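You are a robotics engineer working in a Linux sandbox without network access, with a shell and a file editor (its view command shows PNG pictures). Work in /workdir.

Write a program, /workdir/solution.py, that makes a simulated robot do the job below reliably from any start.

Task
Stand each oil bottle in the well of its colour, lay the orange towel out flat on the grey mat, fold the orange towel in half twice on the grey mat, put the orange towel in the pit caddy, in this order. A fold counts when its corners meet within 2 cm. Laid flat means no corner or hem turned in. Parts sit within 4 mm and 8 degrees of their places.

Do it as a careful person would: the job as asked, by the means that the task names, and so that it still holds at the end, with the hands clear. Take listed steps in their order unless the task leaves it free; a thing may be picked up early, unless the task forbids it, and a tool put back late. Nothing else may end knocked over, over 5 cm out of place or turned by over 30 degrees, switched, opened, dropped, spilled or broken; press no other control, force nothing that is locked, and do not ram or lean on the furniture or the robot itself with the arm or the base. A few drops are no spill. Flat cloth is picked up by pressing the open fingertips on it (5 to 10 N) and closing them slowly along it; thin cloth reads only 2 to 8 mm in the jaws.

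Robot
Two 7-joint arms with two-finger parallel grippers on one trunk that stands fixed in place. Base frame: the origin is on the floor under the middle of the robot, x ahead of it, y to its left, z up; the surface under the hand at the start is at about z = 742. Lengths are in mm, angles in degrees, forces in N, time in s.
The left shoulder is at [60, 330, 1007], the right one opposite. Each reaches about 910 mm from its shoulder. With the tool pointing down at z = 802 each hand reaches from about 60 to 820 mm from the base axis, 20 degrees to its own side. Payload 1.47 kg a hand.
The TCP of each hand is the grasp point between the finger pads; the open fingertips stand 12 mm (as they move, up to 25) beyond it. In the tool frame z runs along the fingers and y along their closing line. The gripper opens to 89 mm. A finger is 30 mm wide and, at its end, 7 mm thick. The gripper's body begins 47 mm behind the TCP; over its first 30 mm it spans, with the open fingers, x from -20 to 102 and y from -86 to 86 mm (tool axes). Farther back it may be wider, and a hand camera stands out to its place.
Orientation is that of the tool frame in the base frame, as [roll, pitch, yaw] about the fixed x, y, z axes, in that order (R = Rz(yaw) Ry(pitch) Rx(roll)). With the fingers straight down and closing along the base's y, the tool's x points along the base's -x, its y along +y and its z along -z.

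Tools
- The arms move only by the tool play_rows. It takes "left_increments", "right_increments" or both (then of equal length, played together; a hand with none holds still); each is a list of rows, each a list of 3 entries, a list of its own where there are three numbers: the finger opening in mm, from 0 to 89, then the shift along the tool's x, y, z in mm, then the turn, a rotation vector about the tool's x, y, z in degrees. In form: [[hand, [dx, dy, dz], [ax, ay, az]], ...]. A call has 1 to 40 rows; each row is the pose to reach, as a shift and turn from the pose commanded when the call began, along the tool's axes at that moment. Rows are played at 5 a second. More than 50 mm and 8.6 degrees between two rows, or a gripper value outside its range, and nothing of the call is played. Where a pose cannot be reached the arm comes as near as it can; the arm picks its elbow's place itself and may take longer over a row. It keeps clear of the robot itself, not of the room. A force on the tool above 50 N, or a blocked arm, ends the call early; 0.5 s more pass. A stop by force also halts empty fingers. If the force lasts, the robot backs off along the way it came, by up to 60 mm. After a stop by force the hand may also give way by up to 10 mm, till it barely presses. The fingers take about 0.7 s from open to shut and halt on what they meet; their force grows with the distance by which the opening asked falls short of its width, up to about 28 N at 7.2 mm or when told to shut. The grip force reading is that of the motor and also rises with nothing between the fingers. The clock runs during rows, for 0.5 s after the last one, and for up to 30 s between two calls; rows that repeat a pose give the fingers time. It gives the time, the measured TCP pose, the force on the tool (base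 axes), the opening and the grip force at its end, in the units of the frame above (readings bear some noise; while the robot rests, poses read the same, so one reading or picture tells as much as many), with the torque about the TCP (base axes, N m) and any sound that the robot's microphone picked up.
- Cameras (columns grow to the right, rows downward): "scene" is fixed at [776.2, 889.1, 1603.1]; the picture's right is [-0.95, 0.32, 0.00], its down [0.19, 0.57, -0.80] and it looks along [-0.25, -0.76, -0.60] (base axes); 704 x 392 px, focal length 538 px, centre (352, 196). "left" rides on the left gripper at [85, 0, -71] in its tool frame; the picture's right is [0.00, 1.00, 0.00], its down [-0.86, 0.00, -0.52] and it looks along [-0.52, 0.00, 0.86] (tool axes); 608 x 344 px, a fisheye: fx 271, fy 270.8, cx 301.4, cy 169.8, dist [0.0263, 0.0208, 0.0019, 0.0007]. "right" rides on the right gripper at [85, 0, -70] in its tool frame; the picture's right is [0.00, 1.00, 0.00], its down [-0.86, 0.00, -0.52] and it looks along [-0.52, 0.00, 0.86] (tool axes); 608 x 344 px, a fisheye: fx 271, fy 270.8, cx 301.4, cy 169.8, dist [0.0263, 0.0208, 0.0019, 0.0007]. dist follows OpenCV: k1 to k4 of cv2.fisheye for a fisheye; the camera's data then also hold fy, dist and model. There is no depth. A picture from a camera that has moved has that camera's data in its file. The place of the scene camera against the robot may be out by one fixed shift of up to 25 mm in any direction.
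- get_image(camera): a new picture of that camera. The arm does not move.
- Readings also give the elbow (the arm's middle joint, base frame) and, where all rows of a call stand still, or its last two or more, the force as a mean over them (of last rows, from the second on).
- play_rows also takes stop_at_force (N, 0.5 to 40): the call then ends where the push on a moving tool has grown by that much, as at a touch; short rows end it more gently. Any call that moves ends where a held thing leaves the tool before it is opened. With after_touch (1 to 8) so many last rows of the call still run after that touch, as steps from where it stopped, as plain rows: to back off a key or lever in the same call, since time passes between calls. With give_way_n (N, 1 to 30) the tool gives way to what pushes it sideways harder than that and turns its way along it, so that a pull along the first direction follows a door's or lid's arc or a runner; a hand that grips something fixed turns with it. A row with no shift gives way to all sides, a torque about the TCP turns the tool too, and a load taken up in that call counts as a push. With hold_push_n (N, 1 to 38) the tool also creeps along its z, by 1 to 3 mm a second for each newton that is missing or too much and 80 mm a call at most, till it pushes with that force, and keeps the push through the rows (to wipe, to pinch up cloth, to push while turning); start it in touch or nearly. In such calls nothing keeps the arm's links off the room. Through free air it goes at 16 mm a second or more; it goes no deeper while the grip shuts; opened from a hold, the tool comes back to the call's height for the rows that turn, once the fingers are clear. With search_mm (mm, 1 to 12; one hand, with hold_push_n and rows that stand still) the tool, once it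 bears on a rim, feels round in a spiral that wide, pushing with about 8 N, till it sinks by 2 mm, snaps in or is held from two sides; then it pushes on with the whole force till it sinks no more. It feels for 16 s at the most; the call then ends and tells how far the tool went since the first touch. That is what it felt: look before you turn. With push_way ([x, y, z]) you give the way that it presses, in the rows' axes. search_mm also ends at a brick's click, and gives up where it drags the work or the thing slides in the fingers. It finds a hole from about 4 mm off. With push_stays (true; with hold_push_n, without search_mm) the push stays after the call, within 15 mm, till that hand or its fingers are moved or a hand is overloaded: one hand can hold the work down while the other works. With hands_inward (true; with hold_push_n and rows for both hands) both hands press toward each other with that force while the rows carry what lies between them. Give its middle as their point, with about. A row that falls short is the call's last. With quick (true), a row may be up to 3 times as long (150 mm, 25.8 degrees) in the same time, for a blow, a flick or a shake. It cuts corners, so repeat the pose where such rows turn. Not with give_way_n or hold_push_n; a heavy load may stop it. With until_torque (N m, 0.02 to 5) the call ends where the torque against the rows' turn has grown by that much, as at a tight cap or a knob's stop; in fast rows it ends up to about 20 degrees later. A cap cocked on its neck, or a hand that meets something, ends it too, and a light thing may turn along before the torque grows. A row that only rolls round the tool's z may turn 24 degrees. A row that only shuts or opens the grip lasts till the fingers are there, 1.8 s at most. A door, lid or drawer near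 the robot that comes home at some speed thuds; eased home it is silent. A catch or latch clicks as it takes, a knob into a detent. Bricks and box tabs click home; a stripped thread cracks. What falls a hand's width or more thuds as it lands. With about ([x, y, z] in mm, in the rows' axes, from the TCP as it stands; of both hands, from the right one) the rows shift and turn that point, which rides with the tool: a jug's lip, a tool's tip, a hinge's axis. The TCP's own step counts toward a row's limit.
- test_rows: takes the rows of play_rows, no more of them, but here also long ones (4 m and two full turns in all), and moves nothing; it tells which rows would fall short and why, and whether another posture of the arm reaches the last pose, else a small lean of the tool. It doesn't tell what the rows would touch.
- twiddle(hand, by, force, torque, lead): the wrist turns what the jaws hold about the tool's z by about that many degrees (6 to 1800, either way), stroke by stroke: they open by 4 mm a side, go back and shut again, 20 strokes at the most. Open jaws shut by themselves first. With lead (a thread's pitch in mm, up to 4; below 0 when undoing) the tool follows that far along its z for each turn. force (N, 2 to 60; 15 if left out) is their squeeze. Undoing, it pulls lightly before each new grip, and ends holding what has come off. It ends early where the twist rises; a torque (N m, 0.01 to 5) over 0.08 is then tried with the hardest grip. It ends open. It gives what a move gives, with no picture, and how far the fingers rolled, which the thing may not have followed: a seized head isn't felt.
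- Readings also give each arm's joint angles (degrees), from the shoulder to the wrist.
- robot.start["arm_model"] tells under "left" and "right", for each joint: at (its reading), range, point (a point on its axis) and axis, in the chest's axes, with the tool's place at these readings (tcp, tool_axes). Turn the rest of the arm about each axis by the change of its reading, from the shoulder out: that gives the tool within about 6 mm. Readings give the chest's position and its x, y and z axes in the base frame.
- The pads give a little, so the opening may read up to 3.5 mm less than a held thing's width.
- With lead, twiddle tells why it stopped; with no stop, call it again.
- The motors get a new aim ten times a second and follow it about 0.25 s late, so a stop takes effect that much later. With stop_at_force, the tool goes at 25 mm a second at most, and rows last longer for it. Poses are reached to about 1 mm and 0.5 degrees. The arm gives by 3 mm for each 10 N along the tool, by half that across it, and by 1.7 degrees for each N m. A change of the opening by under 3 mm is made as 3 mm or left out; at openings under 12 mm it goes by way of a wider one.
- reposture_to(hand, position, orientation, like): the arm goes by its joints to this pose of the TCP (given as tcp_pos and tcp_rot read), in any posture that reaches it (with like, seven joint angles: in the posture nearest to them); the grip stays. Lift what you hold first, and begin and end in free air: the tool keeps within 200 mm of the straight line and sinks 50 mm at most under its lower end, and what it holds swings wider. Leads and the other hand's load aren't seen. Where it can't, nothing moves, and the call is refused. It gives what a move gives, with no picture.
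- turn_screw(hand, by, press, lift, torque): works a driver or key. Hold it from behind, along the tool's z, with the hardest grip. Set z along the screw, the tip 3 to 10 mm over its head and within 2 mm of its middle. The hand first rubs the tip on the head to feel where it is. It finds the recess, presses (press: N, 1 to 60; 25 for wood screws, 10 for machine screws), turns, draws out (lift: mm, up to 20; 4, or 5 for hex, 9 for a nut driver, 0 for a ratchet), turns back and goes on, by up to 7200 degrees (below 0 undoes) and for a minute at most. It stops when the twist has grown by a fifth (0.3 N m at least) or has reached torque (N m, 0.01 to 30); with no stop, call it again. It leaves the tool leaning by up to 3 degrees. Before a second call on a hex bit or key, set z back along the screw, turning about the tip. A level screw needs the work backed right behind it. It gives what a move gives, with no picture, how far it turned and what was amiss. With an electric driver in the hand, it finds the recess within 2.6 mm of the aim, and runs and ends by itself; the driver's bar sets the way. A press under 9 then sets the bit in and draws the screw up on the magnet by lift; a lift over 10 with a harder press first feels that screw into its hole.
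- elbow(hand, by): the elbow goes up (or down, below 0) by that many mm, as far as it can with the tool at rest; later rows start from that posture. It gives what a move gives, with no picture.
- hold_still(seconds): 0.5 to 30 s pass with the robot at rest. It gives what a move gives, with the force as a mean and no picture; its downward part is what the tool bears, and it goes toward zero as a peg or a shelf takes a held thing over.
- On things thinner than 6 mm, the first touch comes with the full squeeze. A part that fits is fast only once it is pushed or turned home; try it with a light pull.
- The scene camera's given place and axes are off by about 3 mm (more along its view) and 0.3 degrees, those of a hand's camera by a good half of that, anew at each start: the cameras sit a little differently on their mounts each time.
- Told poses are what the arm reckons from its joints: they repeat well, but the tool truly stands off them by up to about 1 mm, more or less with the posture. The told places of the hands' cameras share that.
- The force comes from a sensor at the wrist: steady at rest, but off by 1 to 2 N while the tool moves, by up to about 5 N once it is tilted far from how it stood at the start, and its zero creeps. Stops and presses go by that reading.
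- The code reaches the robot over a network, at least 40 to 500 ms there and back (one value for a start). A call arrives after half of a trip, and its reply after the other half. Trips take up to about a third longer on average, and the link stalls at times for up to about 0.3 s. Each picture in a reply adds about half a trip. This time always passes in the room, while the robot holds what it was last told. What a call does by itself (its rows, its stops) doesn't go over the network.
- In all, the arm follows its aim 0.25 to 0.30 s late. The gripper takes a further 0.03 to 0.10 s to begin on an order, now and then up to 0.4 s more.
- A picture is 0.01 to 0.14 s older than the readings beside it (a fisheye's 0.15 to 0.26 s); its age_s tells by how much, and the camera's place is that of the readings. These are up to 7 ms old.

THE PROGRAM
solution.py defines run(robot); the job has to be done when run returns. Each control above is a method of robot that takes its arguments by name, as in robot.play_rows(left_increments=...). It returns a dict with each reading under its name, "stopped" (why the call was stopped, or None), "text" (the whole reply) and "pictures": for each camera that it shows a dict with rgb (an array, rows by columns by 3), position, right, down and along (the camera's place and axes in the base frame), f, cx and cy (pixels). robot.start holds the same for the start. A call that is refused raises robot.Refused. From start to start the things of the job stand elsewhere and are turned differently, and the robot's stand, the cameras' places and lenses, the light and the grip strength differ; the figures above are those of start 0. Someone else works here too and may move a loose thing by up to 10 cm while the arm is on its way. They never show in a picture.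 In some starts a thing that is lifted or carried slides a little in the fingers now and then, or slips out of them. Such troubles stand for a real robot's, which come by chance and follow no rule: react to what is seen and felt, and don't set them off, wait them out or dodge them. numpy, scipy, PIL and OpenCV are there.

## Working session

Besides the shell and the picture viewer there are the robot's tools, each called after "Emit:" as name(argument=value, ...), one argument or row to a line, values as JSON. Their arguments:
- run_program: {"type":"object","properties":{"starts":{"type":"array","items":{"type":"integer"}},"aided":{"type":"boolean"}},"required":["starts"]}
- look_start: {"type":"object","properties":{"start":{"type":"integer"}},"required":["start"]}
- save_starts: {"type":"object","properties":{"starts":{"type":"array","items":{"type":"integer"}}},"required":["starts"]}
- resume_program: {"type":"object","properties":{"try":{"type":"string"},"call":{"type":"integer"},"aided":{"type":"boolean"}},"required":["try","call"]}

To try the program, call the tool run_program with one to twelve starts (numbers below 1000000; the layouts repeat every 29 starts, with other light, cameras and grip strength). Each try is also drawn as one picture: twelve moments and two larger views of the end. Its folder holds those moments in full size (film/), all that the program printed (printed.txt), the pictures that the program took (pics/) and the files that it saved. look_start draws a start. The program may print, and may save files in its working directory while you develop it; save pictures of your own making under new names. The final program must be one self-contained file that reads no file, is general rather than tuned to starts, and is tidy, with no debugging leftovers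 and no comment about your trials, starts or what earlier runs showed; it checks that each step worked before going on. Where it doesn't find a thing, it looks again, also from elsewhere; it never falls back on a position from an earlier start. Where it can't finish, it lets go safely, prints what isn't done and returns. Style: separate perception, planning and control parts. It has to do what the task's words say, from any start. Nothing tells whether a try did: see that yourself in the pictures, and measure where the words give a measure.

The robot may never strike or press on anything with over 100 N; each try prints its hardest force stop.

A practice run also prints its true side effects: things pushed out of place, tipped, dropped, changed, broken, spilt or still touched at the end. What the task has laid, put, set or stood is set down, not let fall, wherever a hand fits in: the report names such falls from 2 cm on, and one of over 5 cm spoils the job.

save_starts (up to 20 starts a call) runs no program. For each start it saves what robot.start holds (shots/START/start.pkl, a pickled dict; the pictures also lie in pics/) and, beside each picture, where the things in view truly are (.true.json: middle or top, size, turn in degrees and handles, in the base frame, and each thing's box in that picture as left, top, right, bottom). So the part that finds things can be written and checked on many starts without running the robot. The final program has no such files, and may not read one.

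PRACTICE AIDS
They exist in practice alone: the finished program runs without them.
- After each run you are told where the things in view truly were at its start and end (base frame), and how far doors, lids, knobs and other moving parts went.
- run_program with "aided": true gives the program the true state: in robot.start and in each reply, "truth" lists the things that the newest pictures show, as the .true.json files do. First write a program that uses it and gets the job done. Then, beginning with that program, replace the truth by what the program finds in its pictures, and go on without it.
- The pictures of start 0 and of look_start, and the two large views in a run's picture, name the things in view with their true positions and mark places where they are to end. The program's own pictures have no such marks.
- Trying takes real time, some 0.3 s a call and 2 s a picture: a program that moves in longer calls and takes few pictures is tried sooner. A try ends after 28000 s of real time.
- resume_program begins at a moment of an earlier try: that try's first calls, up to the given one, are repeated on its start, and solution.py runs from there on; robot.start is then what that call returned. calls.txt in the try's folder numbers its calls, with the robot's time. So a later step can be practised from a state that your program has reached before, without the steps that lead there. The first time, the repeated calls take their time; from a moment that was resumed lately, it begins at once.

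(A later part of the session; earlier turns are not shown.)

```bash
cd /workdir; cat src/b_see2.py src/c_plan.py
```

```text
# ------------------------------------------------------------------------ mat and towel

class Mat(namedtuple("Mat", "middle out")):
    """`out` runs along the mat's sides, away from the robot."""

    @property
    def left(self):
        return left_of(self.out)

    def place(self, depth, side):
        """The place `depth` behind the mat's front edge and `side` to the left of its middle."""
        return self.middle + (depth - MAT_SIZE[0] / 2) * self.out + side * self.left

    def depth(self, xy):
        return (xy - self.middle) @ self.out + MAT_SIZE[0] / 2

    def side(self, xy):
        return (xy - self.middle) @ self.left

    def margin(self, points):
        """How far the outermost of some points lies inside the mat."""
        offsets = np.abs((np.asarray(points) - self.middle) @ np.transpose([self.out, self.left]))
        return float((MAT_SIZE / 2 - offsets).min())


def find_mat(picture, middle):
    """The rectangle of the mat's size that is grey inside its edge and wood outside it."""
    plan = Plan(picture, middle, 600.0, TABLE, 3.0)
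    red, _, blue = cv2.split(plan.rgb)
    warmth = np.clip(((red - blue) / (red + blue + 0.02) - 0.06) / 0.06, -1, 1) * plan.seen
    grid = np.dstack(np.mgrid[-122:123, -122:123] * plan.step)
    best, mat = 0.3, None
    for angle in range(-44, 45, 2):
        axes = np.transpose([way(angle), way(angle + 90)])
        beyond = (np.abs(grid @ axes) - MAT_SIZE / 2).max(2)
        outside, inside = (beyond > 0) & (beyond < 15), (beyond < 0) & (beyond > -15)
        kernel = np.float32(outside / outside.sum() - inside / inside.sum()) / 2
        fit = cv2.filter2D(np.float32(warmth), -1, kernel, borderType=cv2.BORDER_CONSTANT)
        if fit.max() > best:
            best = fit.max()
            mat = Mat(plan.place(*np.unravel_index(fit.argmax(), fit.shape)), way(angle))
    return mat


Tip = namedtuple("Tip", "xy inward angle to_stripe index")
Edge = namedtuple("Edge", "length bulge stripe_off stripe_slant")
Edge.__doc__ = """A piece of the outline: how far it strays from its chord, how far from its middle
the stripe runs into it, and by how many degrees the stripe is out of square there."""


class Box(namedtuple("Box", "middle out depth width")):
    def place(self, depth, side):
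        """The place so far behind the middle and to the left of it."""
        return self.middle + depth * self.out + side * left_of(self.out)

    @property
    def corners(self):
        return np.array([self.place(a * self.depth / 2, b * self.width / 2)
                         for a, b in ((-1, 1), (-1, -1), (1, -1), (1, 1))])


def fit_line(points):
    """A point on the line through points, and its direction."""
    return points.mean(0), np.linalg.svd(points - points.mean(0), full_matrices=False)[2][0]


def crossing(a, b):
    return a[0] + a[1] * (left_of(b[1]) @ (b[0] - a[0])) / (left_of(b[1]) @ a[1])


class Cloth:
    """The towel's outline, counterclockwise with a point every PITCH mm."""

    PITCH = 2.0

    def __init__(self, plan, mask, white):
        contour = max(cv2.findContours(mask, cv2.RETR_EXTERNAL, cv2.CHAIN_APPROX_NONE)[0], key=len)
        points = plan.origin + plan.step * contour[:, 0, ::-1]
        points = np.mean([np.roll(points, k, 0) for k in range(-2, 3)], axis=0)
        if cv2.contourArea(np.float32(points), True) < 0:
            points = points[::-1]
        run = np.cumsum(np.linalg.norm(points - np.roll(points, 1, 0), axis=1))
        marks = np.arange(run[0], run[-1], self.PITCH)
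        self.outline = np.transpose([np.interp(marks, run, column) for column in points.T])
        self.area = cv2.contourArea(np.float32(self.outline))
        self.spread = self.area / (TOWEL_LENGTH * TOWEL_WIDTH)
        self.middle = plan.xy[mask > 0].mean(0)
        tangent = np.roll(self.outline, -3, 0) - np.roll(self.outline, 3, 0)
        normal = tangent[:, ::-1] * [-1, 1] / np.linalg.norm(tangent, axis=1)[:, None].clip(1e-6)
        self.stripe = plan.xy[cv2.erode(np.uint8(white), plan.disc(3.0)) > 0]
        self.whole = plan.at(plan.seen, self.outline - 5.0 * normal).min() > 0.5

    def run(self, first, last):
        """Indices of the outline from one index to another."""
        count = len(self.outline)
        return (first + np.arange((last - first) % count + 1)) % count

    def tips(self):
        """The corners of the outline, in their order along it."""
        ahead = np.roll(self.outline, -11, 0) - self.outline
        behind = np.roll(self.outline, 11, 0) - self.outline
        angles = np.degrees(np.arctan2(behind[:, 1], behind[:, 0])
                            - np.arctan2(ahead[:, 1], ahead[:, 0])) % 360
        least = np.min([np.roll(angles, k) for k in range(-9, 10)], axis=0)
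        return [Tip(self.outline[i], unit(unit(ahead[i]) + unit(behind[i])), angles[i],
                    np.linalg.norm(self.stripe - self.outline[i], axis=1).min(initial=200.0), i)
                for i in np.flatnonzero((angles == least) & (angles < 145))]

    def edge(self, first, second):
        """Describes the outline between two tips, taken the shorter way round."""
        points = self.outline[min(self.run(first.index, second.index),
                                  self.run(second.index, first.index), key=len)]
        along, length = unit(second.xy - first.xy), norm(second.xy - first.xy)
        bulge = np.abs((points - first.xy) @ left_of(along)).max()
        gaps = np.linalg.norm(self.stripe[:, None] - points[::3], axis=2).min(1, initial=99.0)
        if not (gaps < 8.0).any():
            return Edge(length, bulge, None, None)
        end = np.median(self.stripe[gaps < 8.0], axis=0)
        near = self.stripe[np.linalg.norm(self.stripe - end, axis=1) < 70.0]
        slant = np.degrees(np.arcsin(min(abs(unit(near.mean(0) - end) @ along), 1.0)))
        return Edge(length, bulge, (end - first.xy) @ along - length / 2, slant)

    def lengthwise(self, a, b):
        """How nearly (0 to 1) the stripe runs along the line between two places; 0 if it hardly shows."""
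        if len(self.stripe) < 300:
            return 0.0
        middle, along = fit_line(self.stripe)
        spreads = ((self.stripe - middle) @ np.transpose([along, left_of(along)])).std(0)
        return float(along @ unit(a - b)) ** 2 if spreads[0] > max(30.0, 2.2 * spreads[1]) else 0.0

    def is_flat(self):
        """Whether the outline has the towel's full size and four square corners."""
        box = self.box(way(0.0))
        tips = np.array([tip.xy for tip in self.tips() if tip.angle < 120.0] or [self.middle])
        gaps = np.linalg.norm(tips[:, None] - box.corners, axis=2).min(0)
        return (self.spread > 0.965 and gaps.max() < 24.0 and max(box.depth, box.width) > TOWEL_LENGTH
                and min(box.depth, box.width) > TOWEL_WIDTH - 7.0)

    def corners(self, box):
        """Where the lines along the four sides meet: near left, near right, far right, far left."""
        ends, lines = box.corners, []
        for start, end in zip(ends, np.roll(ends, -1, 0)):
            along, across = ((self.outline - start) @ axis for axis in (unit(end - start), left_of(unit(end - start))))
            lines.append(fit_line(self.outline[(np.abs(along / norm(end - start) - 0.5) < 0.36) & (np.abs(across) < 40.0)]))
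        return np.array([crossing(lines[k - 1], lines[k]) for k in range(4)])

    def stack(self, out):
        """The packet's outermost point toward its far left corner, and the direction of its long sides."""
        box = self.box(out)
        near_left, _, far_right, far_left = self.corners(box)
        out = unit(unit(far_left - near_left) + left_of(unit(far_right - far_left)) + box.out)
        outward = way(heading(out) + 45.0)
        corner = far_left - 5.0 * left_of(out)
        return corner + (((self.outline - corner) @ outward).max() - MARGIN) * outward, out

    def reach(self, xy, direction):
        """How far the outline lies from a place inside it."""
        along, beside = ((self.outline - xy) @ axis for axis in (direction, left_of(direction)))
        return float(np.median(along[(along > 0.0) & (np.abs(beside) < 20.0)]))

    def box(self, out):
        """The least rectangle round the outline; its `out` is the side nearest to that given."""
        angle = cv2.minAreaRect(np.float32(self.outline))[2]
        out = max((way(angle + 90 * k) for k in range(4)), key=lambda side: side @ out)
        axes = np.array([out, left_of(out)])
        low, high = np.percentile(self.outline @ axes.T, [2, 98], axis=0)
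        return Box((low + high) / 2 @ axes, out, *(high - low))


def find_towel(picture, middle, z=TABLE + 4.0):
    """The largest orange patch, with the white stripe that runs through it."""
    plan = Plan(picture, middle, 480.0, z, 1.25)
    red, green, _ = cv2.split(plan.rgb)
    tint = cv2.GaussianBlur((red - green) / (red + green + 0.04), (0, 0), 0.8)
    vivid = (tint > 0.175) & (plan.saturation > 0.55) & plan.seen
    core = np.uint8(vivid & (np.abs(plan.hue - 23.0) < 9.0))
    core = cv2.morphologyEx(core, cv2.MORPH_OPEN, plan.disc(4.0))
    count, labels = cv2.connectedComponents(cv2.dilate(core, plan.disc(22.0)))
    areas = np.bincount(labels[core > 0], minlength=count) * plan.step ** 2
    reds = np.bincount(labels[vivid & (np.abs(wrap(plan.hue)) < 8.0)], minlength=count)
    areas[reds * plan.step ** 2 > 0.15 * areas] = 0.0        # the tape gun's roll has a red hub
    if areas.max() < 9000.0:
        return None
    near = labels == areas.argmax()
    core = near & (core > 0)
    orange = near & (tint > 0.62 * np.median(tint[core])) & (plan.hue > 8.0) & (plan.hue < 40.0)
    orange = cv2.morphologyEx(np.uint8(orange & plan.seen), cv2.MORPH_OPEN, plan.disc(2.5))
    between = cv2.morphologyEx(orange, cv2.MORPH_CLOSE, plan.disc(45.0)) > 0
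    level = cv2.blur(green * core, (91, 91)) / cv2.blur(np.float32(core), (91, 91)).clip(1e-3)
    pale = plan.saturation < 0.3
    beside = np.uint8(pale & (green > 1.6 * level)) & cv2.dilate(orange, plan.disc(34.0))
    white = (between & pale & (green > 1.25 * level)) | (cv2.morphologyEx(beside, cv2.MORPH_OPEN, plan.disc(2.5)) > 0)
    mask = cv2.morphologyEx(orange | np.uint8(white), cv2.MORPH_CLOSE, plan.disc(4.0))
    return Cloth(plan, mask, white)


# ======================================================================================
# Planning
# ======================================================================================

def bearing(hand, xy):
    """Heading from a hand's shoulder to a place."""
    return heading(np.asarray(xy)[:2] - SHOULDER[hand][:2])


def roll(hand, pose):
    """About the angle of the wrist's last joint; 0 with the camera away from the shoulder."""
    return wrap(pose.yaw - bearing(hand, pose.pos))


def wrist_of(hand, pose):
    """The way from the shoulder to the wrist, and the tool's z."""
    axis = rotation(pose).apply([0.0, 0.0, 1.0])
    return pose.pos - WRIST_TO_TCP * axis - SHOULDER[hand], axis


def stretch(hand, pose):
    """How far the arm has to reach for a pose."""
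    wrist, axis = wrist_of(hand, pose)
    return float(np.hypot(wrist @ axis, norm(np.cross(wrist, axis)) - WRIST_OFFSET))


def strain(hand, pose):
    """By how much the wrist is too far from the shoulder or too near to it."""
    return max(stretch(hand, pose) - EASY_STRETCH, ELBOW_ROOM - norm(wrist_of(hand, pose)[0][:2]), 0.0)


def easiest(hand, poses):
    """The first of some poses that doesn't strain the arm, or else the one that does so least."""
    strained = []
    for pose in poses:
        if not strain(hand, pose):
            return pose
        strained.append(pose)
    return min(strained, key=lambda pose: strain(hand, pose))


def within_reach(hand, pose):
    """Brings the fingertips to a pose's place, swung out or in just as far as the arm needs."""
    outward = way(bearing(hand, pose.pos))
    return easiest(hand, (by_fingertip(pose._replace(lean=pose.lean + extra * outward))
                          for extra in sorted(range(-36, 61, 3), key=abs)))


def drawn_in(hand, pose, limit=FULL_STRETCH):
    """The pose, moved toward the shoulder just as far as the arm needs."""
    inward = -way(bearing(hand, pose.pos))
    while stretch(hand, pose) > limit:
        pose = shifted(pose, 3.0 * inward)
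    return pose


def view_pose(hand, xy, height, yaw=None):
    """Puts the hand's camera over a place on the table, or as nearly over it as it gets."""
    outward = bearing(hand, xy)
    yaw = outward if yaw is None else yaw

    def tilted(extra):
        pose = pose_at(xy, TABLE, yaw, OPEN, CLEAR_VIEW * way(yaw) + extra * way(outward))
        ray = rotation(pose).apply([*way(CLEAR_VIEW) @ [[0.0, 0.0, 1.0], [-1.0, 0.0, 0.0]]])
        return pose._replace(pos=pose.pos + ray * height / ray[2] - rotation(pose).apply(CAMERA_IN_TOOL))

    return drawn_in(hand, easiest(hand, map(tilted, sorted(range(-20, 50, 2), key=abs))), EASY_STRETCH)


def rest_pose(hand):
    return pose_at((520.0, 400.0) if hand == "left" else (400.0, -450.0), 1080.0, 0.0, OPEN)


def blend(hand, a, b, share):
    """The pose part of the way from a to b; the wrist never rolls through its far side."""
    turn = roll(hand, b) - roll(hand, a) + wrap(bearing(hand, b.pos) - bearing(hand, a.pos))
    return Pose(a.pos + (b.pos - a.pos) * share, a.yaw + turn * share,
                a.lean + (b.lean - a.lean) * share, a.grip + (b.grip - a.grip) * share)


def rows_needed(hand, a, b, step):
    turn = blend(hand, a, b, 1.0).yaw - a.yaw
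    slant = np.radians(max(norm(a.lean), norm(b.lean)))
    angle = np.hypot(turn, norm(b.lean - a.lean)) * (1 + 0.35 * slant)
    return int(np.ceil(max(norm(b.pos - a.pos) / step, angle / 7.8, 1.0)))


# ------------------------------------------------------------------------------ bottles

Grip = namedtuple("Grip", "depth height width opening release turns pitches")
Grip.__doc__ = """Where a bottle is held: how far beyond the TCP and how high over its foot; its width there;
the openings for taking and leaving it; and the yaws against the row and the pitches that fit at a well."""
BY_BODY = Grip(0.0, 66.0, 26.0, 46.0, 42.0, (0.0, 180.0), range(0, 21, 5))
BY_CAP = Grip(17.0, 80.0, 18.0, 38.0, 26.0, (90.0, -90.0), range(15, 41, 5))
OVER_BOTTLES = BOTTLE_HEIGHT + 8.0      # lift that takes a held bottle over the others


class BottleGrasp(namedtuple("BottleGrasp", "grip pitch pick_yaw place_yaw")):
    def pose(self, xy, yaw, lift, opening):
        """The pose of the left hand round an upright bottle that is `lift` above the caddy's floor."""
        z = FLOOR + self.grip.height + lift + (0.1 * self.pitch if self.grip is BY_BODY else 0.0)
        pose = pose_at(xy, z, yaw, opening, self.pitch * way(yaw))
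        return pose._replace(pos=pose.pos - rotation(pose).apply([0.0, 0.0, self.grip.depth]))


def finger_room(xy, yaw, opening, others):
    """The clearance between open fingers round a bottle and other upright bottles."""
    offsets = np.abs((np.reshape(others, (-1, 2)) - xy) @ np.transpose([way(yaw), left_of(way(yaw))]))
    beyond = (offsets - [15.0, opening / 2 + 12.0]).clip(0)
    return np.linalg.norm(beyond, axis=1).min(initial=99.0) - BOTTLE_RADIUS


def plan_bottle(caddy, bottle, colour, others):
    """The most upright way to carry a bottle to its well.

    Fingers round its body have to close across the row, to pass the bottles beside it. Where the
    arm doesn't reach the row in that way, they hold the cap and close along the row.
    """
    well, options = caddy.well(colour), []
    for grip in (BY_BODY, BY_CAP):
        for pitch, turn, skew, aside in product(grip.pitches, grip.turns, (0, -10, 10), (0, -30, 30, -60, 60, 90)):
            yaw = heading(caddy.row) + turn + skew
            grasp = BottleGrasp(grip, pitch, (bearing("left", bottle) if pitch else yaw) + aside, yaw)
            poses = grasp.pose(bottle, grasp.pick_yaw, OVER_BOTTLES, 0.0), grasp.pose(well, yaw, OVER_BOTTLES, 0.0)
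            need, wrist = max(stretch("left", pose) for pose in poses), max(abs(roll("left", pose)) for pose in poses)
            cost = (pitch + 0.7 * abs(skew) + 0.05 * (wrist + abs(aside)) + 0.5 * max(wrist - 110.0, 0.0)
                    + 0.2 * max(need - EASY_STRETCH, 0.0) + 5.0 * max(need - FULL_STRETCH, 0.0) + 15.0 * (grip is BY_CAP)
                    + 4.0 * max(3.0 - finger_room(bottle, grasp.pick_yaw, grip.opening, others), 0.0))
            options.append((cost, grasp))
    return min(options, key=lambda entry: entry[0])[1]
```

```bash
cd /workdir; cat src/c_plan2.py src/c_plan3.py
```

```text
# ---------------------------------------------------------------------------- clearances

Room = namedtuple("Room", "caddy mat")


def balls(hand, pose):
    """Centres and radii of balls that cover a hand, its wrist and its forearm."""
    finger = pose.grip / 2 + 2.0
    shape = np.array([[0, -finger, 5, 16], [0, finger, 5, 16], [0, -finger - 6, -28, 20],
                      [0, finger + 6, -28, 20], [0, -62, -66, 25], [0, 62, -66, 25],
                      [0, 0, -72, 32], [45, 0, -72, 27], [82, 0, -72, 26], [0, 0, -135, 50],
                      [0, 0, -190, 50], [0, 0, -WRIST_TO_TCP, 60]], float)
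    centres = pose.pos + rotation(pose).apply(shape[:, :3])
    back = [*-way(bearing(hand, centres[-1])), 0.35]
    forearm = centres[-1] + np.outer([76, 150, 225, 300], back)
    return np.vstack([centres, forearm]), np.append(shape[:, 3], [62.0] * 4)


def gap_between(poses):
    """The clearance between the two arms."""
    (a, a_radii), (b, b_radii) = (balls(hand, poses[hand]) for hand in HANDS)
    return float((np.linalg.norm(a[:, None] - b, axis=2) - a_radii[:, None] - b_radii).min())


def gap_to_room(caddy, hand, pose):
    """The clearance from an arm to the caddy and its bottles, and from all but the fingers to the table."""
    centres, radii = balls(hand, pose)
    offsets = (centres[:, :2] - caddy.middle) @ np.transpose([caddy.inward, caddy.row])
    to_walls = np.abs(offsets - [WELLS_TO_MIDDLE, 0.0]) - np.array(CADDY_SIZE) / 2
    to_bottles = np.abs(offsets) - [BOTTLE_RADIUS, 2 * WELL_PITCH + BOTTLE_RADIUS]
    gaps = [np.linalg.norm(np.column_stack([level, centres[:, 2] - top]).clip(0), axis=1) - radii
            for level, top in ((to_walls, RIM + 4.0), (to_bottles, FLOOR + BOTTLE_HEIGHT))]
    return float(min(np.min(gaps), (centres[:, 2] - radii)[4:].min() - TABLE))


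def least_gap(start, legs):
    """The least clearance between the arms on their way through poses."""
    poses, gaps = dict(start), []
    for leg in legs:
        gaps += [gap_between({h: blend(h, poses[h], leg.get(h, poses[h]), share) for h in HANDS})
                 for share in np.linspace(0.125, 1.0, 8)]
        poses.update(leg)
    return min(gaps)


def plan_travel(now, goals):
    """Legs that take the hands to their goals through free air without meeting each other."""
    ends = {**now, **goals}
    singly = [[{hand: goals[hand]} for hand in order if hand in goals] for order in (HANDS, HANDS[::-1])]
    aside = [[{a: rest_pose(a)}, {b: ends[b]}] + ([{a: goals[a]}] if a in goals else [])
             for a, b in (HANDS, HANDS[::-1]) if b in goals]
    apart = [[{hand: rest_pose(hand) for hand in HANDS}, goals]]
    options = [[goals]] + singly + aside + apart
    wanted = min(40.0, gap_between(now) - 1.0, gap_between(ends) - 1.0 if len(goals) == 2 else 40.0)
    return max(options, key=lambda legs: min(least_gap(now, legs), wanted))


def awkwardness(room, hand, pose):
    """The cost of a pose; over 10 where the arm can't take it or would come near something.

    The farther the robot stands from the table, the less room its elbows have behind it.
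    """
    too_near = max(225.0, -room.mat.depth(np.zeros(2)) - 60.0) - norm(wrist_of(hand, pose)[0][:2])
    return (norm(pose.lean) / 25.0 + (abs(roll(hand, pose)) / 150.0) ** 4
            + max(abs(roll(hand, pose)) - 145.0, 0.0) + max(too_near, 0.0) + max(too_near / 60.0 + 1.0, 0.0)
            + max(stretch(hand, pose) - FULL_STRETCH, 0.0)
            + 2.0 * max(12.0 - gap_to_room(room.caddy, hand, pose), 0.0)
            + 2.0 * max(RIGHT_LIMIT + 16.0 - room.mat.side(balls(hand, pose)[0][:2, :2]).min(), 0.0))


# --------------------------------------------------------------------- spreading the towel

class Pinch(namedtuple("Pinch", "pose slide")):
    """The open hand on the cloth, and the way that it slides while it shuts."""

    def shut(self, pressed):
        """Poses that shut the hand, given the one in which its open fingers press on the cloth."""
        return [shifted(pressed, self.slide)._replace(grip=0.0)]


class EdgePinch(namedtuple("EdgePinch", "pose inward scoop")):
    """The inner finger stands still on the cloth while the outer one sweeps the edge up against it.
    The hand leans `scoop` degrees further meanwhile, which keeps the outer finger on the mat."""

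    def shut(self, pressed):
        def half_gap(tilt, gap):
            level, upward = gap / 2 * way(tilt)
            return np.array([*(level * self.inward), upward])

        tilt = pressed.lean @ self.inward
        inner, lean = fingertip(pressed) + half_gap(tilt, pressed.grip), pressed.lean + self.scoop * self.inward
        return [by_fingertip(Pose(inner - half_gap(tilt + self.scoop, gap), pressed.yaw, lean, grip))
                for gap, grip in ((pressed.grip / 2, pressed.grip / 2), (9.0, 0.0))]


Hold = namedtuple("Hold", "places span stale")
Hold.__doc__ = "Where the hands let go, how far apart, and for how many rounds the towel has opened no more."


class Pair(namedtuple("Pair", "yaws span out slant")):
    """Two hands whose fingertips hold the towel `span` apart, across the heading `out`.

    `yaws` gives the yaw of each against that heading; they lean toward each other by `slant`.
    """

    def at(self, middle, z):
        left = left_of(way(self.out))
        return {hand: within_reach(hand, pose_at(middle + side * self.span / 2 * left, z,
                                                 self.out + self.yaws[hand], 0.0, -side * self.slant * left))
                for hand, side in zip(HANDS, (1.0, -1.0))}


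def pair_of(poses, slant=0.0):
    across = (fingertip(poses["left"]) - fingertip(poses["right"]))[:2]
    out = heading(across) - 90.0
    return Pair({hand: wrap(pose.yaw - out) for hand, pose in poses.items()}, norm(across), out, slant)


def middle_of(poses):
    return np.mean([fingertip(pose)[:2] for pose in poses.values()], axis=0)


def pinch_at(hand, xy, yaw, opening, slide=(0.0, 0.0), pitch=0.0):
    """A pinch with both fingertips on the table: for reach, it may only tip about its closing line."""
    outward = np.sign(way(yaw) @ way(bearing(hand, xy)))
    for extra in range(0, 31, 2):
        tilt = np.clip(pitch + outward * extra, -30.0, 30.0)
        pose = by_fingertip(pose_at(xy + np.clip(0.6 * tilt, -7.0, 7.0) * way(yaw), TABLE, yaw,
                                    opening, tilt * way(yaw)))
        if stretch(hand, pose) < EASY_STRETCH:
            break
    return Pinch(pose, np.array(slide, float))


def approach(pinches):
    """The poses from which the hands come down on the cloth."""
    return {hand: drawn_in(hand, shifted(pinch.pose, z=150.0)) for hand, pinch in pinches.items()}


def clear_side(room, front, length, width):
    """How far to the left of the mat's middle the towel can lie, clear of the caddy."""
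    wells = np.array([room.caddy.well(colour) for colour in room.caddy.order])
    for side in np.arange(200.0 - width / 2, width / 2 - 240.0, -5.0):
        hem = np.linspace(*(room.mat.place(front + depth, side + width / 2) for depth in (0.0, length)), 20)
        if (min(room.caddy.distance(xy) for xy in hem) > 30.0
                and np.linalg.norm(hem[:14, None] - wells, axis=2).min() > 90.0):
            break
    return float(side)


def plan_lift(mat, poses, slant):
    """Legs that lift the towel with both hands and bring it over the front of the mat."""
    middle, front = middle_of(poses), mat.place(110.0, 0.0)
    raised = {hand: drawn_in(hand, shifted(pose, z=170.0)._replace(grip=0.0)) for hand, pose in poses.items()}
    square = pair_of(poses, slant)._replace(out=heading(mat.out))
    return [raised, square.at((middle + front) / 2, CARRY), square.at(front, CARRY)]


def can_lift(mat, pinches, slant):
    """Whether both hands can pinch, lift and lay without meeting or winding a wrist round."""
    poses = {hand: pinch.pose for hand, pinch in pinches.items()}
    if gap_between(poses) < 18.0:
        return False
    legs = [poses] + plan_lift(mat, poses, slant)
    legs.append(pair_of(legs[-1], slant).at(mat.place(300.0, -40.0), TABLE + 30.0))
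    rolls = np.array([[roll(hand, leg[hand]) for hand in HANDS] for leg in legs])
    return (np.abs(rolls).max() < 148.0 and np.abs(np.diff(rolls, axis=0)).max() < 150.0
            and least_gap(approach(pinches), legs) > 18.0)


def straddles(room, hand, tip, inset):
    """Ways in which a hand can take a tip of the towel between its fingers, with their costs."""
    xy, opening = tip.xy + inset * tip.inward, 38.0 + inset
    for _ in range(12):
        fingers = xy + np.outer([-0.5, 0.5], opening * left_of(tip.inward))
        if room.mat.depth(fingers).min() < -12.0 or room.mat.side(fingers).min() < RIGHT_LIMIT + 20.0:
            xy, opening = xy + 3.0 * tip.inward, min(opening + 5.0, 86.0)
    moved = norm(xy - tip.xy) - inset
    options = [(abs(skew) / 50.0, pinch_at(hand, xy, heading(tip.inward) + turn + skew, opening, pitch=pitch))
               for turn, skew, pitch in product((0.0, 180.0), (0.0, 30.0, -30.0), (0.0, 20.0, -20.0))]
    return [(cost + moved / 20.0 + awkwardness(room, hand, pinch.pose), pinch) for cost, pinch in options]


def hem_pinches(room, hand, tip, along):
    """Ways in which a hand can gather a square corner along one of its hems, with their costs."""
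    inward = left_of(along) * np.sign(left_of(along) @ tip.inward)
    xy = tip.xy + 11.0 * inward + 19.0 * along
    if not (85.0 < tip.angle < 118.0 and 0.5 < along @ tip.inward < 0.87 and room.mat.depth(tip.xy) > -12.0):
        return []
    options = [pinch_at(hand, xy, heading(inward) + turn, 42.0, 16.0 * along, pitch)
               for turn, pitch in product((0.0, 180.0), (0.0, 13.0, -13.0, 24.0, -24.0))]
    return [(awkwardness(room, hand, pinch.pose), pinch) for pinch in options]


def doubt(tip):
    """True corners are mostly sharp, and the stripe runs far from them."""
    return max(tip.angle - 108.0, 0.0) / 8.0 + 2.0 * np.clip((60.0 - tip.to_stripe) / 30.0, 0.0, 1.0)


def promise(edge, lengthwise):
    """What holding an edge by its ends is worth: a short hem most, part of a long hem least."""
    straight = np.clip((0.25 - edge.bulge / edge.length) / 0.15, 0.0, 1.0)
    worth = (1.5 * straight * (edge.length < 395.0) - max(220.0 - edge.length, 0.0) / 30.0
             + min(edge.length, 300.0) / 200.0 - 2.0 * lengthwise * (edge.length < 330.0))
    if edge.stripe_off is not None and edge.length < 290.0:
        worth += 3.0 * (np.clip((80.0 - abs(edge.stripe_off)) / 35.0, 0.0, 1.0) * (0.5 + 0.5 * straight)
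                        * np.clip((50.0 - edge.stripe_slant) / 20.0, 0.0, 1.0))
    return worth


def repetition(last, left, right):
    """The cost of taking the towel once more in the way that has just led nowhere."""
    if last is None:
        return 0.0
    again = sum(np.linalg.norm(last.places - tip.xy, axis=1).min() < 75.0 for tip in (left, right))
    return 5.0 * (last.span > WIDE_HOLD and norm(left.xy - right.xy) > WIDE_HOLD) + 2.5 * last.stale * (again == 2)


def plan_tips(room, cloth, inset, last):
    """Pinches for both hands on the two most promising tips that they can take together."""
    tips, plans = cloth.tips(), []
    known = {(hand, tip.index): straddles(room, hand, tip, inset) for hand in HANDS for tip in tips}
    for left, right in permutations(tips, 2):
        across = left.xy - right.xy
        if norm(across) < 125.0 or unit(across) @ room.mat.left < -0.35:
            continue
        options = [[(cost + 0.8, pinch) for cost, pinch in known[hand, tip.index]]
                   + hem_pinches(room, hand, tip, along)
                   for hand, tip, along in (("left", left, -unit(across)), ("right", right, unit(across)))]
        base = (doubt(left) + doubt(right) + repetition(last, left, right)
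                - promise(cloth.edge(left, right), cloth.lengthwise(left.xy, right.xy)))
        base += 0.7 * (left_of(across) @ (left.inward + right.inward) > 0.0)
        plans += [(base + 0.4 * (cost + more), {"left": a, "right": b})
                  for (cost, a), (more, b) in product(*options) if max(cost, more) < 6.0]
    for cost, plan in sorted(plans, key=lambda entry: entry[0])[:3000]:
        if can_lift(room.mat, plan, TRAIL_SLANT):
            dbg('tips',[(r1(t.xy),round(t.angle)) for t in tips],round(cost,1))
            return plan
    return None


def plan_tip(room, cloth, inset):
    """A pinch for one hand on the likeliest corner."""
    options = [(doubt(tip) + cost + (hand == "left"), {hand: pinch}) for tip in cloth.tips() for hand in HANDS
               for cost, pinch in straddles(room, hand, tip, inset)]
    options += [(6.0 + awkwardness(room, hand, pinch.pose), {hand: pinch}) for hand in HANDS
                for pinch in (pinch_at(hand, cloth.middle, yaw, 60.0) for yaw in range(0, 360, 45))]
    return min(options, key=lambda entry: entry[0])[1]


def plan_hem(room, cloth):
    """Pinches on the corners of a short hem that lies flat and doesn't face away from the robot."""
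    for left, right in permutations(cloth.tips(), 2):
        edge, across = cloth.edge(left, right), unit(left.xy - right.xy)
        if (edge.stripe_off is None or not 222.0 < edge.length < 270.0 or edge.bulge > 12.0
                or abs(edge.stripe_off) > 28.0 or edge.stripe_slant > 8.0 or across @ room.mat.left < -0.3
                or left_of(across) @ left.inward > 0.0):
            continue
        options = hem_pinches(room, "left", left, -across), hem_pinches(room, "right", right, across)
        plans = [(cost + more, {"left": a, "right": b}) for (cost, a), (more, b) in product(*options)]
        for cost, plan in sorted(plans, key=lambda entry: entry[0]):
            if cost < 6.0 and can_lift(room.mat, plan, 0.0):
                return plan
    return None


def plan_trail(room, pair):
    """Legs that draw the hanging towel away from the robot, so that its free end trails.

    A wide hold is laid askew, which turns one of the short hems toward the robot.
    """
    mat, low, options = room.mat, TABLE + 25.0, []
    hang = min(TOWEL_LENGTH * TOWEL_WIDTH / (pair.span + 45.0), TOWEL_LENGTH) - 15.0
    skew = TRAIL_SKEW if pair.span > WIDE_HOLD else 0.0
    for less, depth, side in product((0.0, 30.0, 60.0), (310.0, 285.0, 260.0), range(30, -101, -15)):
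        laying = pair._replace(span=min(pair.span, 370.0) - less * (skew > 0.0), out=heading(mat.out) + skew)
        poses = laying.at(mat.place(depth, side), low)
        left, right = (fingertip(poses[hand])[:2] for hand in HANDS)
        faults = [-215.0 - mat.side(right), 55.0 - room.caddy.distance(left), norm(poses["left"].lean) - 42.0,
                  18.0 - gap_between(poses)]
        faults += [10.0 - gap_to_room(room.caddy, hand, pose._replace(grip=60.0)) for hand, pose in poses.items()]
        options.append((max(0.0, *faults), len(options), laying, depth, side))
        if not options[-1][0]:
            break
    fault, _, laying, depth, side = min(options)
    first, touch = 15.0 + laying.span / 2 * np.sin(np.radians(skew)), TABLE + hang
    travel = depth - first
    half = max(touch - 0.4 * travel, low + 0.45 * (touch - low))
    stops = [(first - 25.0, CARRY), (first - 25.0, min(touch + 45.0, CARRY)), (first, touch + 10.0), (first + 0.55 * travel, half),
             (depth, max(half - 0.55 * travel, low + 10.0)), (depth, low + fault)]
    return [laying.at(mat.place(depth, side), z) for depth, z in stops]


def plan_lay(room, pair, length, width):
    """Legs that lay the towel flat toward the robot, and where its middle comes to lie."""
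    front = FRONT if length > width else FRONT - 20.0
    side = clear_side(room, front, length, width)
    stops = ((length + 13.0, CARRY - TABLE), (length + 13.0, length - 2.0), (length - 69.0, length - 95.0),
             (105.0, 93.0), (15.0, 19.0), (-10.0, 5.0))
    return ([pair.at(room.mat.place(front + depth, side), TABLE + z) for depth, z in stops],
            room.mat.place(front + length / 2, side))


def plan_draw(mat, hand, pose):
    """Legs in which one hand lifts the towel and draws it out along the front of the mat."""
    toward, middle = (-1.0, 45.0) if hand == "right" else (1.0, 50.0)
    stops = [(pose.pos[:2], max(pose.pos[2], TABLE + 200.0)), (mat.place(80.0, middle - 170.0 * toward), CARRY + 20.0),
             (mat.place(100.0, middle + 160.0 * toward), TABLE + 95.0), (mat.place(100.0, middle + 170.0 * toward), TABLE + 25.0)]
    wrist = np.clip(roll(hand, pose), -120.0, 120.0)
    return [{hand: within_reach(hand, pose_at(xy, z, bearing(hand, xy) + wrist, 0.0))} for xy, z in stops]


# ----------------------------------------------------------------------- folding the towel

def lies_ready(room, cloth):
    """Whether the flat towel lies lengthwise on the mat, where the hands can fold it."""
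    box = cloth.box(room.mat.out)
    return (box.depth > box.width and box.out @ room.mat.out > 0.97 and room.mat.margin(cloth.outline) > 3.0
            and plan_halving(room, cloth) is not None)


def plan_halving(room, cloth):
    """Pinches that raise a ridge across the middle of the flat towel."""
    box = cloth.box(room.mat.out)
    corners = cloth.corners(box)
    middle, across = corners.mean(0), unit(3.0 * unit(corners[3] - corners[2]) + left_of(box.out))
    options = []
    for hand, side in zip(HANDS, (1.0, -1.0)):
        xy = middle + side * (cloth.reach(middle, side * across) - 22.0) * across
        pinches = (pinch_at(hand, xy, heading(across) + turn, 44.0) for turn in (0.0, 180.0))
        options.append([(awkwardness(room, hand, pinch.pose), pinch) for pinch in pinches])
    plans = [(cost + more, {"left": a, "right": b}) for (cost, a), (more, b) in product(*options)
             if max(cost, more) < 6.0 and gap_between({"left": a.pose, "right": b.pose}) > 18.0]
    return min(plans, key=lambda entry: entry[0])[1] if plans else None


def plan_doubling(room, poses):
    """Legs that lift the ridge till both halves hang, and legs that lay them down together.

    In the bend of the second fold the inner layer gains on the outer one. The left hand leans
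    as the halves touch down; that shifts the upper half to the left, and so shares out that gain.
    """
    mat, pair, side = room.mat, pair_of(poses), packet_side(room)
    legs = []
    for depth, z, share in ((200.0, 198.0, 1.0), (160.0, 153.0, 1.0), (100.0, 98.0, 0.7), (20.0, 25.0, 0.2), (0.0, 8.0, 0.0)):
        legs.append({hand: within_reach(hand, pose_at(
            mat.place(FRONT + 15.0 + depth, side + sign * pair.span / 2), TABLE + z,
            heading(mat.out) + pair.yaws[hand], 0.0, share * lean * mat.out))
            for hand, sign, lean in (("left", 1.0, P['lean1']), ("right", -1.0, 0.0))})
    return [pair.at(middle_of(poses), TABLE + 208.0), legs[0]], legs[1:]


def edge_pinch(xy, inward, bite, tilt, scoop, turn):
    """A pinch on all layers of an edge, with one finger beside it and one `bite` inside it."""
    opening = bite + BESIDE
    pose = pose_at(xy + (bite - opening / 2) * inward, TABLE, heading(inward) + turn, opening, tilt * inward)
    return EdgePinch(by_fingertip(pose), inward, scoop)


def plan_turnover(corner, out):
    """The right hand's pinch on the doubled towel's right edge, which ends at `corner`, and the
    legs that roll that edge over to the left one.

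    The hand stays low and leans far: the curved cloth is stiff enough to carry its corners.
    """
    over, bite = left_of(out), P['bite2']
    start, end = corner - P['back2'] * out, P['end2'] - bite
    pinch = edge_pinch(start, over, bite, P['tilt2'], P['scoop2'], -90.0)
    stops = ((bite + 4.0, 22.0, 10.0), (bite + 8.0, 40.0, 45.0), (bite + 30.0, 52.0, 62.0), (bite + 70.0, 58.0, 62.0),
             (end - 70.0, 54.0, 58.0), (end - 20.0, 44.0, 48.0), (end, 32.0, 42.0))
    return pinch, [{"right": by_fingertip(pose_at(start + along * over + P['skew2'] * along / end * out, TABLE + z, pinch.pose.yaw, 0.0, -lean * over))}
                   for along, z, lean in stops]


def plan_release(pose, opening):
    """Poses in which a leaning hand raises its upper finger and draws the lower one from under an edge."""
    aside = -unit(pose.lean)
    closing = rotation(pose).apply([0.0, 1.0, 0.0])
    opened = pose._replace(pos=pose.pos + (opening / 2 - 6.0) * np.sign(closing[2]) * closing, grip=opening)
    return [opened, shifted(opened, 40.0 * aside, 14.0)]


def corner_pinch(room, corner, out):
    """The left hand's pinch on the packet's far left corner, where the towel's four corners lie."""
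    pinches = (edge_pinch(corner, way(heading(out) - 135.0), P['bite3'], P['tilt3'], P['scoop3'], turn) for turn in (90.0, -90.0))
    turn = heading(room.caddy.inward) - heading(out)

    def cost(pinch):
        stowed = pose_at(room.caddy.tray + 60.0 * room.caddy.inward, TABLE, pinch.pose.yaw + turn, 0.0)
        return awkwardness(room, "left", pinch.pose) + max(abs(roll("left", stowed)) - 125.0, 0.0) / 3.0

    return min(pinches, key=cost)


def packet_side(room):
    """Where to lay the doubled towel, so that the hands have room to fold it again and to pick it up."""
    mat, far = room.mat, FRONT + PACKET[0]

    def cost(side):
        pinch, legs = plan_turnover(mat.place(far, side - TOWEL_WIDTH / 2), mat.out)
        folding = [pinch.pose] + [leg["right"] for leg in legs[-3:]] + plan_release(legs[-1]["right"], 30.0)
        pinch = corner_pinch(room, mat.place(far, side + TOWEL_WIDTH / 2 + 20.0), mat.out)
        taking = [pinch.pose] + pinch.shut(shifted(pinch.pose, z=6.0))
        return (max(awkwardness(room, "right", pose) for pose in folding)
                + max(awkwardness(room, "left", pose) for pose in taking) + abs(side - 40.0) / 100.0)

    return min(np.arange(-95.0, clear_side(room, FRONT, PACKET[0] + 30.0, TOWEL_WIDTH + 20.0) + 1.0, 5.0), key=cost)


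# ----------------------------------------------------------------------- stowing the towel

def along_diagonal(corner, out, turn, stops):
    """Legs of the left hand, which holds the packet's corner, over the diagonal that starts there."""
    inward = way(heading(out) - 135.0)
    diagonal = -unit(PACKET @ [out, left_of(out)])
    return [{"left": within_reach("left", pose_at(corner + (P['bite3'] - 4.0) * inward + along * diagonal, TABLE + z,
                                                  heading(inward) + turn, 0.0, lean * inward))} for along, z, lean in stops]


def plan_raising(corner, out, turn):
    """Legs that peel the packet off the mat by its corner, till it hangs higher than the bottles."""
    lean = P['tilt3'] + P['scoop3']
    return along_diagonal(corner, out, turn, ((15.0, 75.0, lean), (60.0, 145.0, 14.0), (135.0, 260.0, 0.0), (135.0, 345.0, 0.0)))


def plan_lowering(middle, out, turn):
    """Legs that lay the hanging packet round a place, with the hand ending at its far left corner."""
    corner = middle + (PACKET / 2 - INSET) @ [out, left_of(out)]
    a, z = P['lean3'], P['z3']
    return along_diagonal(corner, out, turn, (
        (135.0, 345.0, 0.0), (145.0, 255.0, a), (150.0, 217.0, a), (120.0, 177.0, a), (80.0, 118.0, a),
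        (35.0, 65.0, a), (0.0, z + 12.0, P['end3']), (-20.0, z, P['end3'])))


def plan_fetch(caddy, cloth):
    """A pinch for the left hand on a towel that lies in the tray, clear of the walls and the bottles."""
    axes = np.array([caddy.inward, left_of(caddy.inward)])
    inside = cloth.outline + 45.0 * np.array([unit(cloth.middle - xy) for xy in cloth.outline])
    offsets = (inside - caddy.tray) @ axes.T
    best = offsets[np.linalg.norm(offsets - [60.0, 30.0], axis=1).argmin()]
    xy = caddy.tray + np.clip(best, [-10.0, -45.0], [70.0, 45.0]) @ axes
    pinches = (pinch_at("left", xy, heading(caddy.inward) + turn, 36.0) for turn in (0.0, 90.0, -90.0, 180.0))
    return {"left": min(pinches, key=lambda pinch: abs(roll("left", pinch.pose)))}
```

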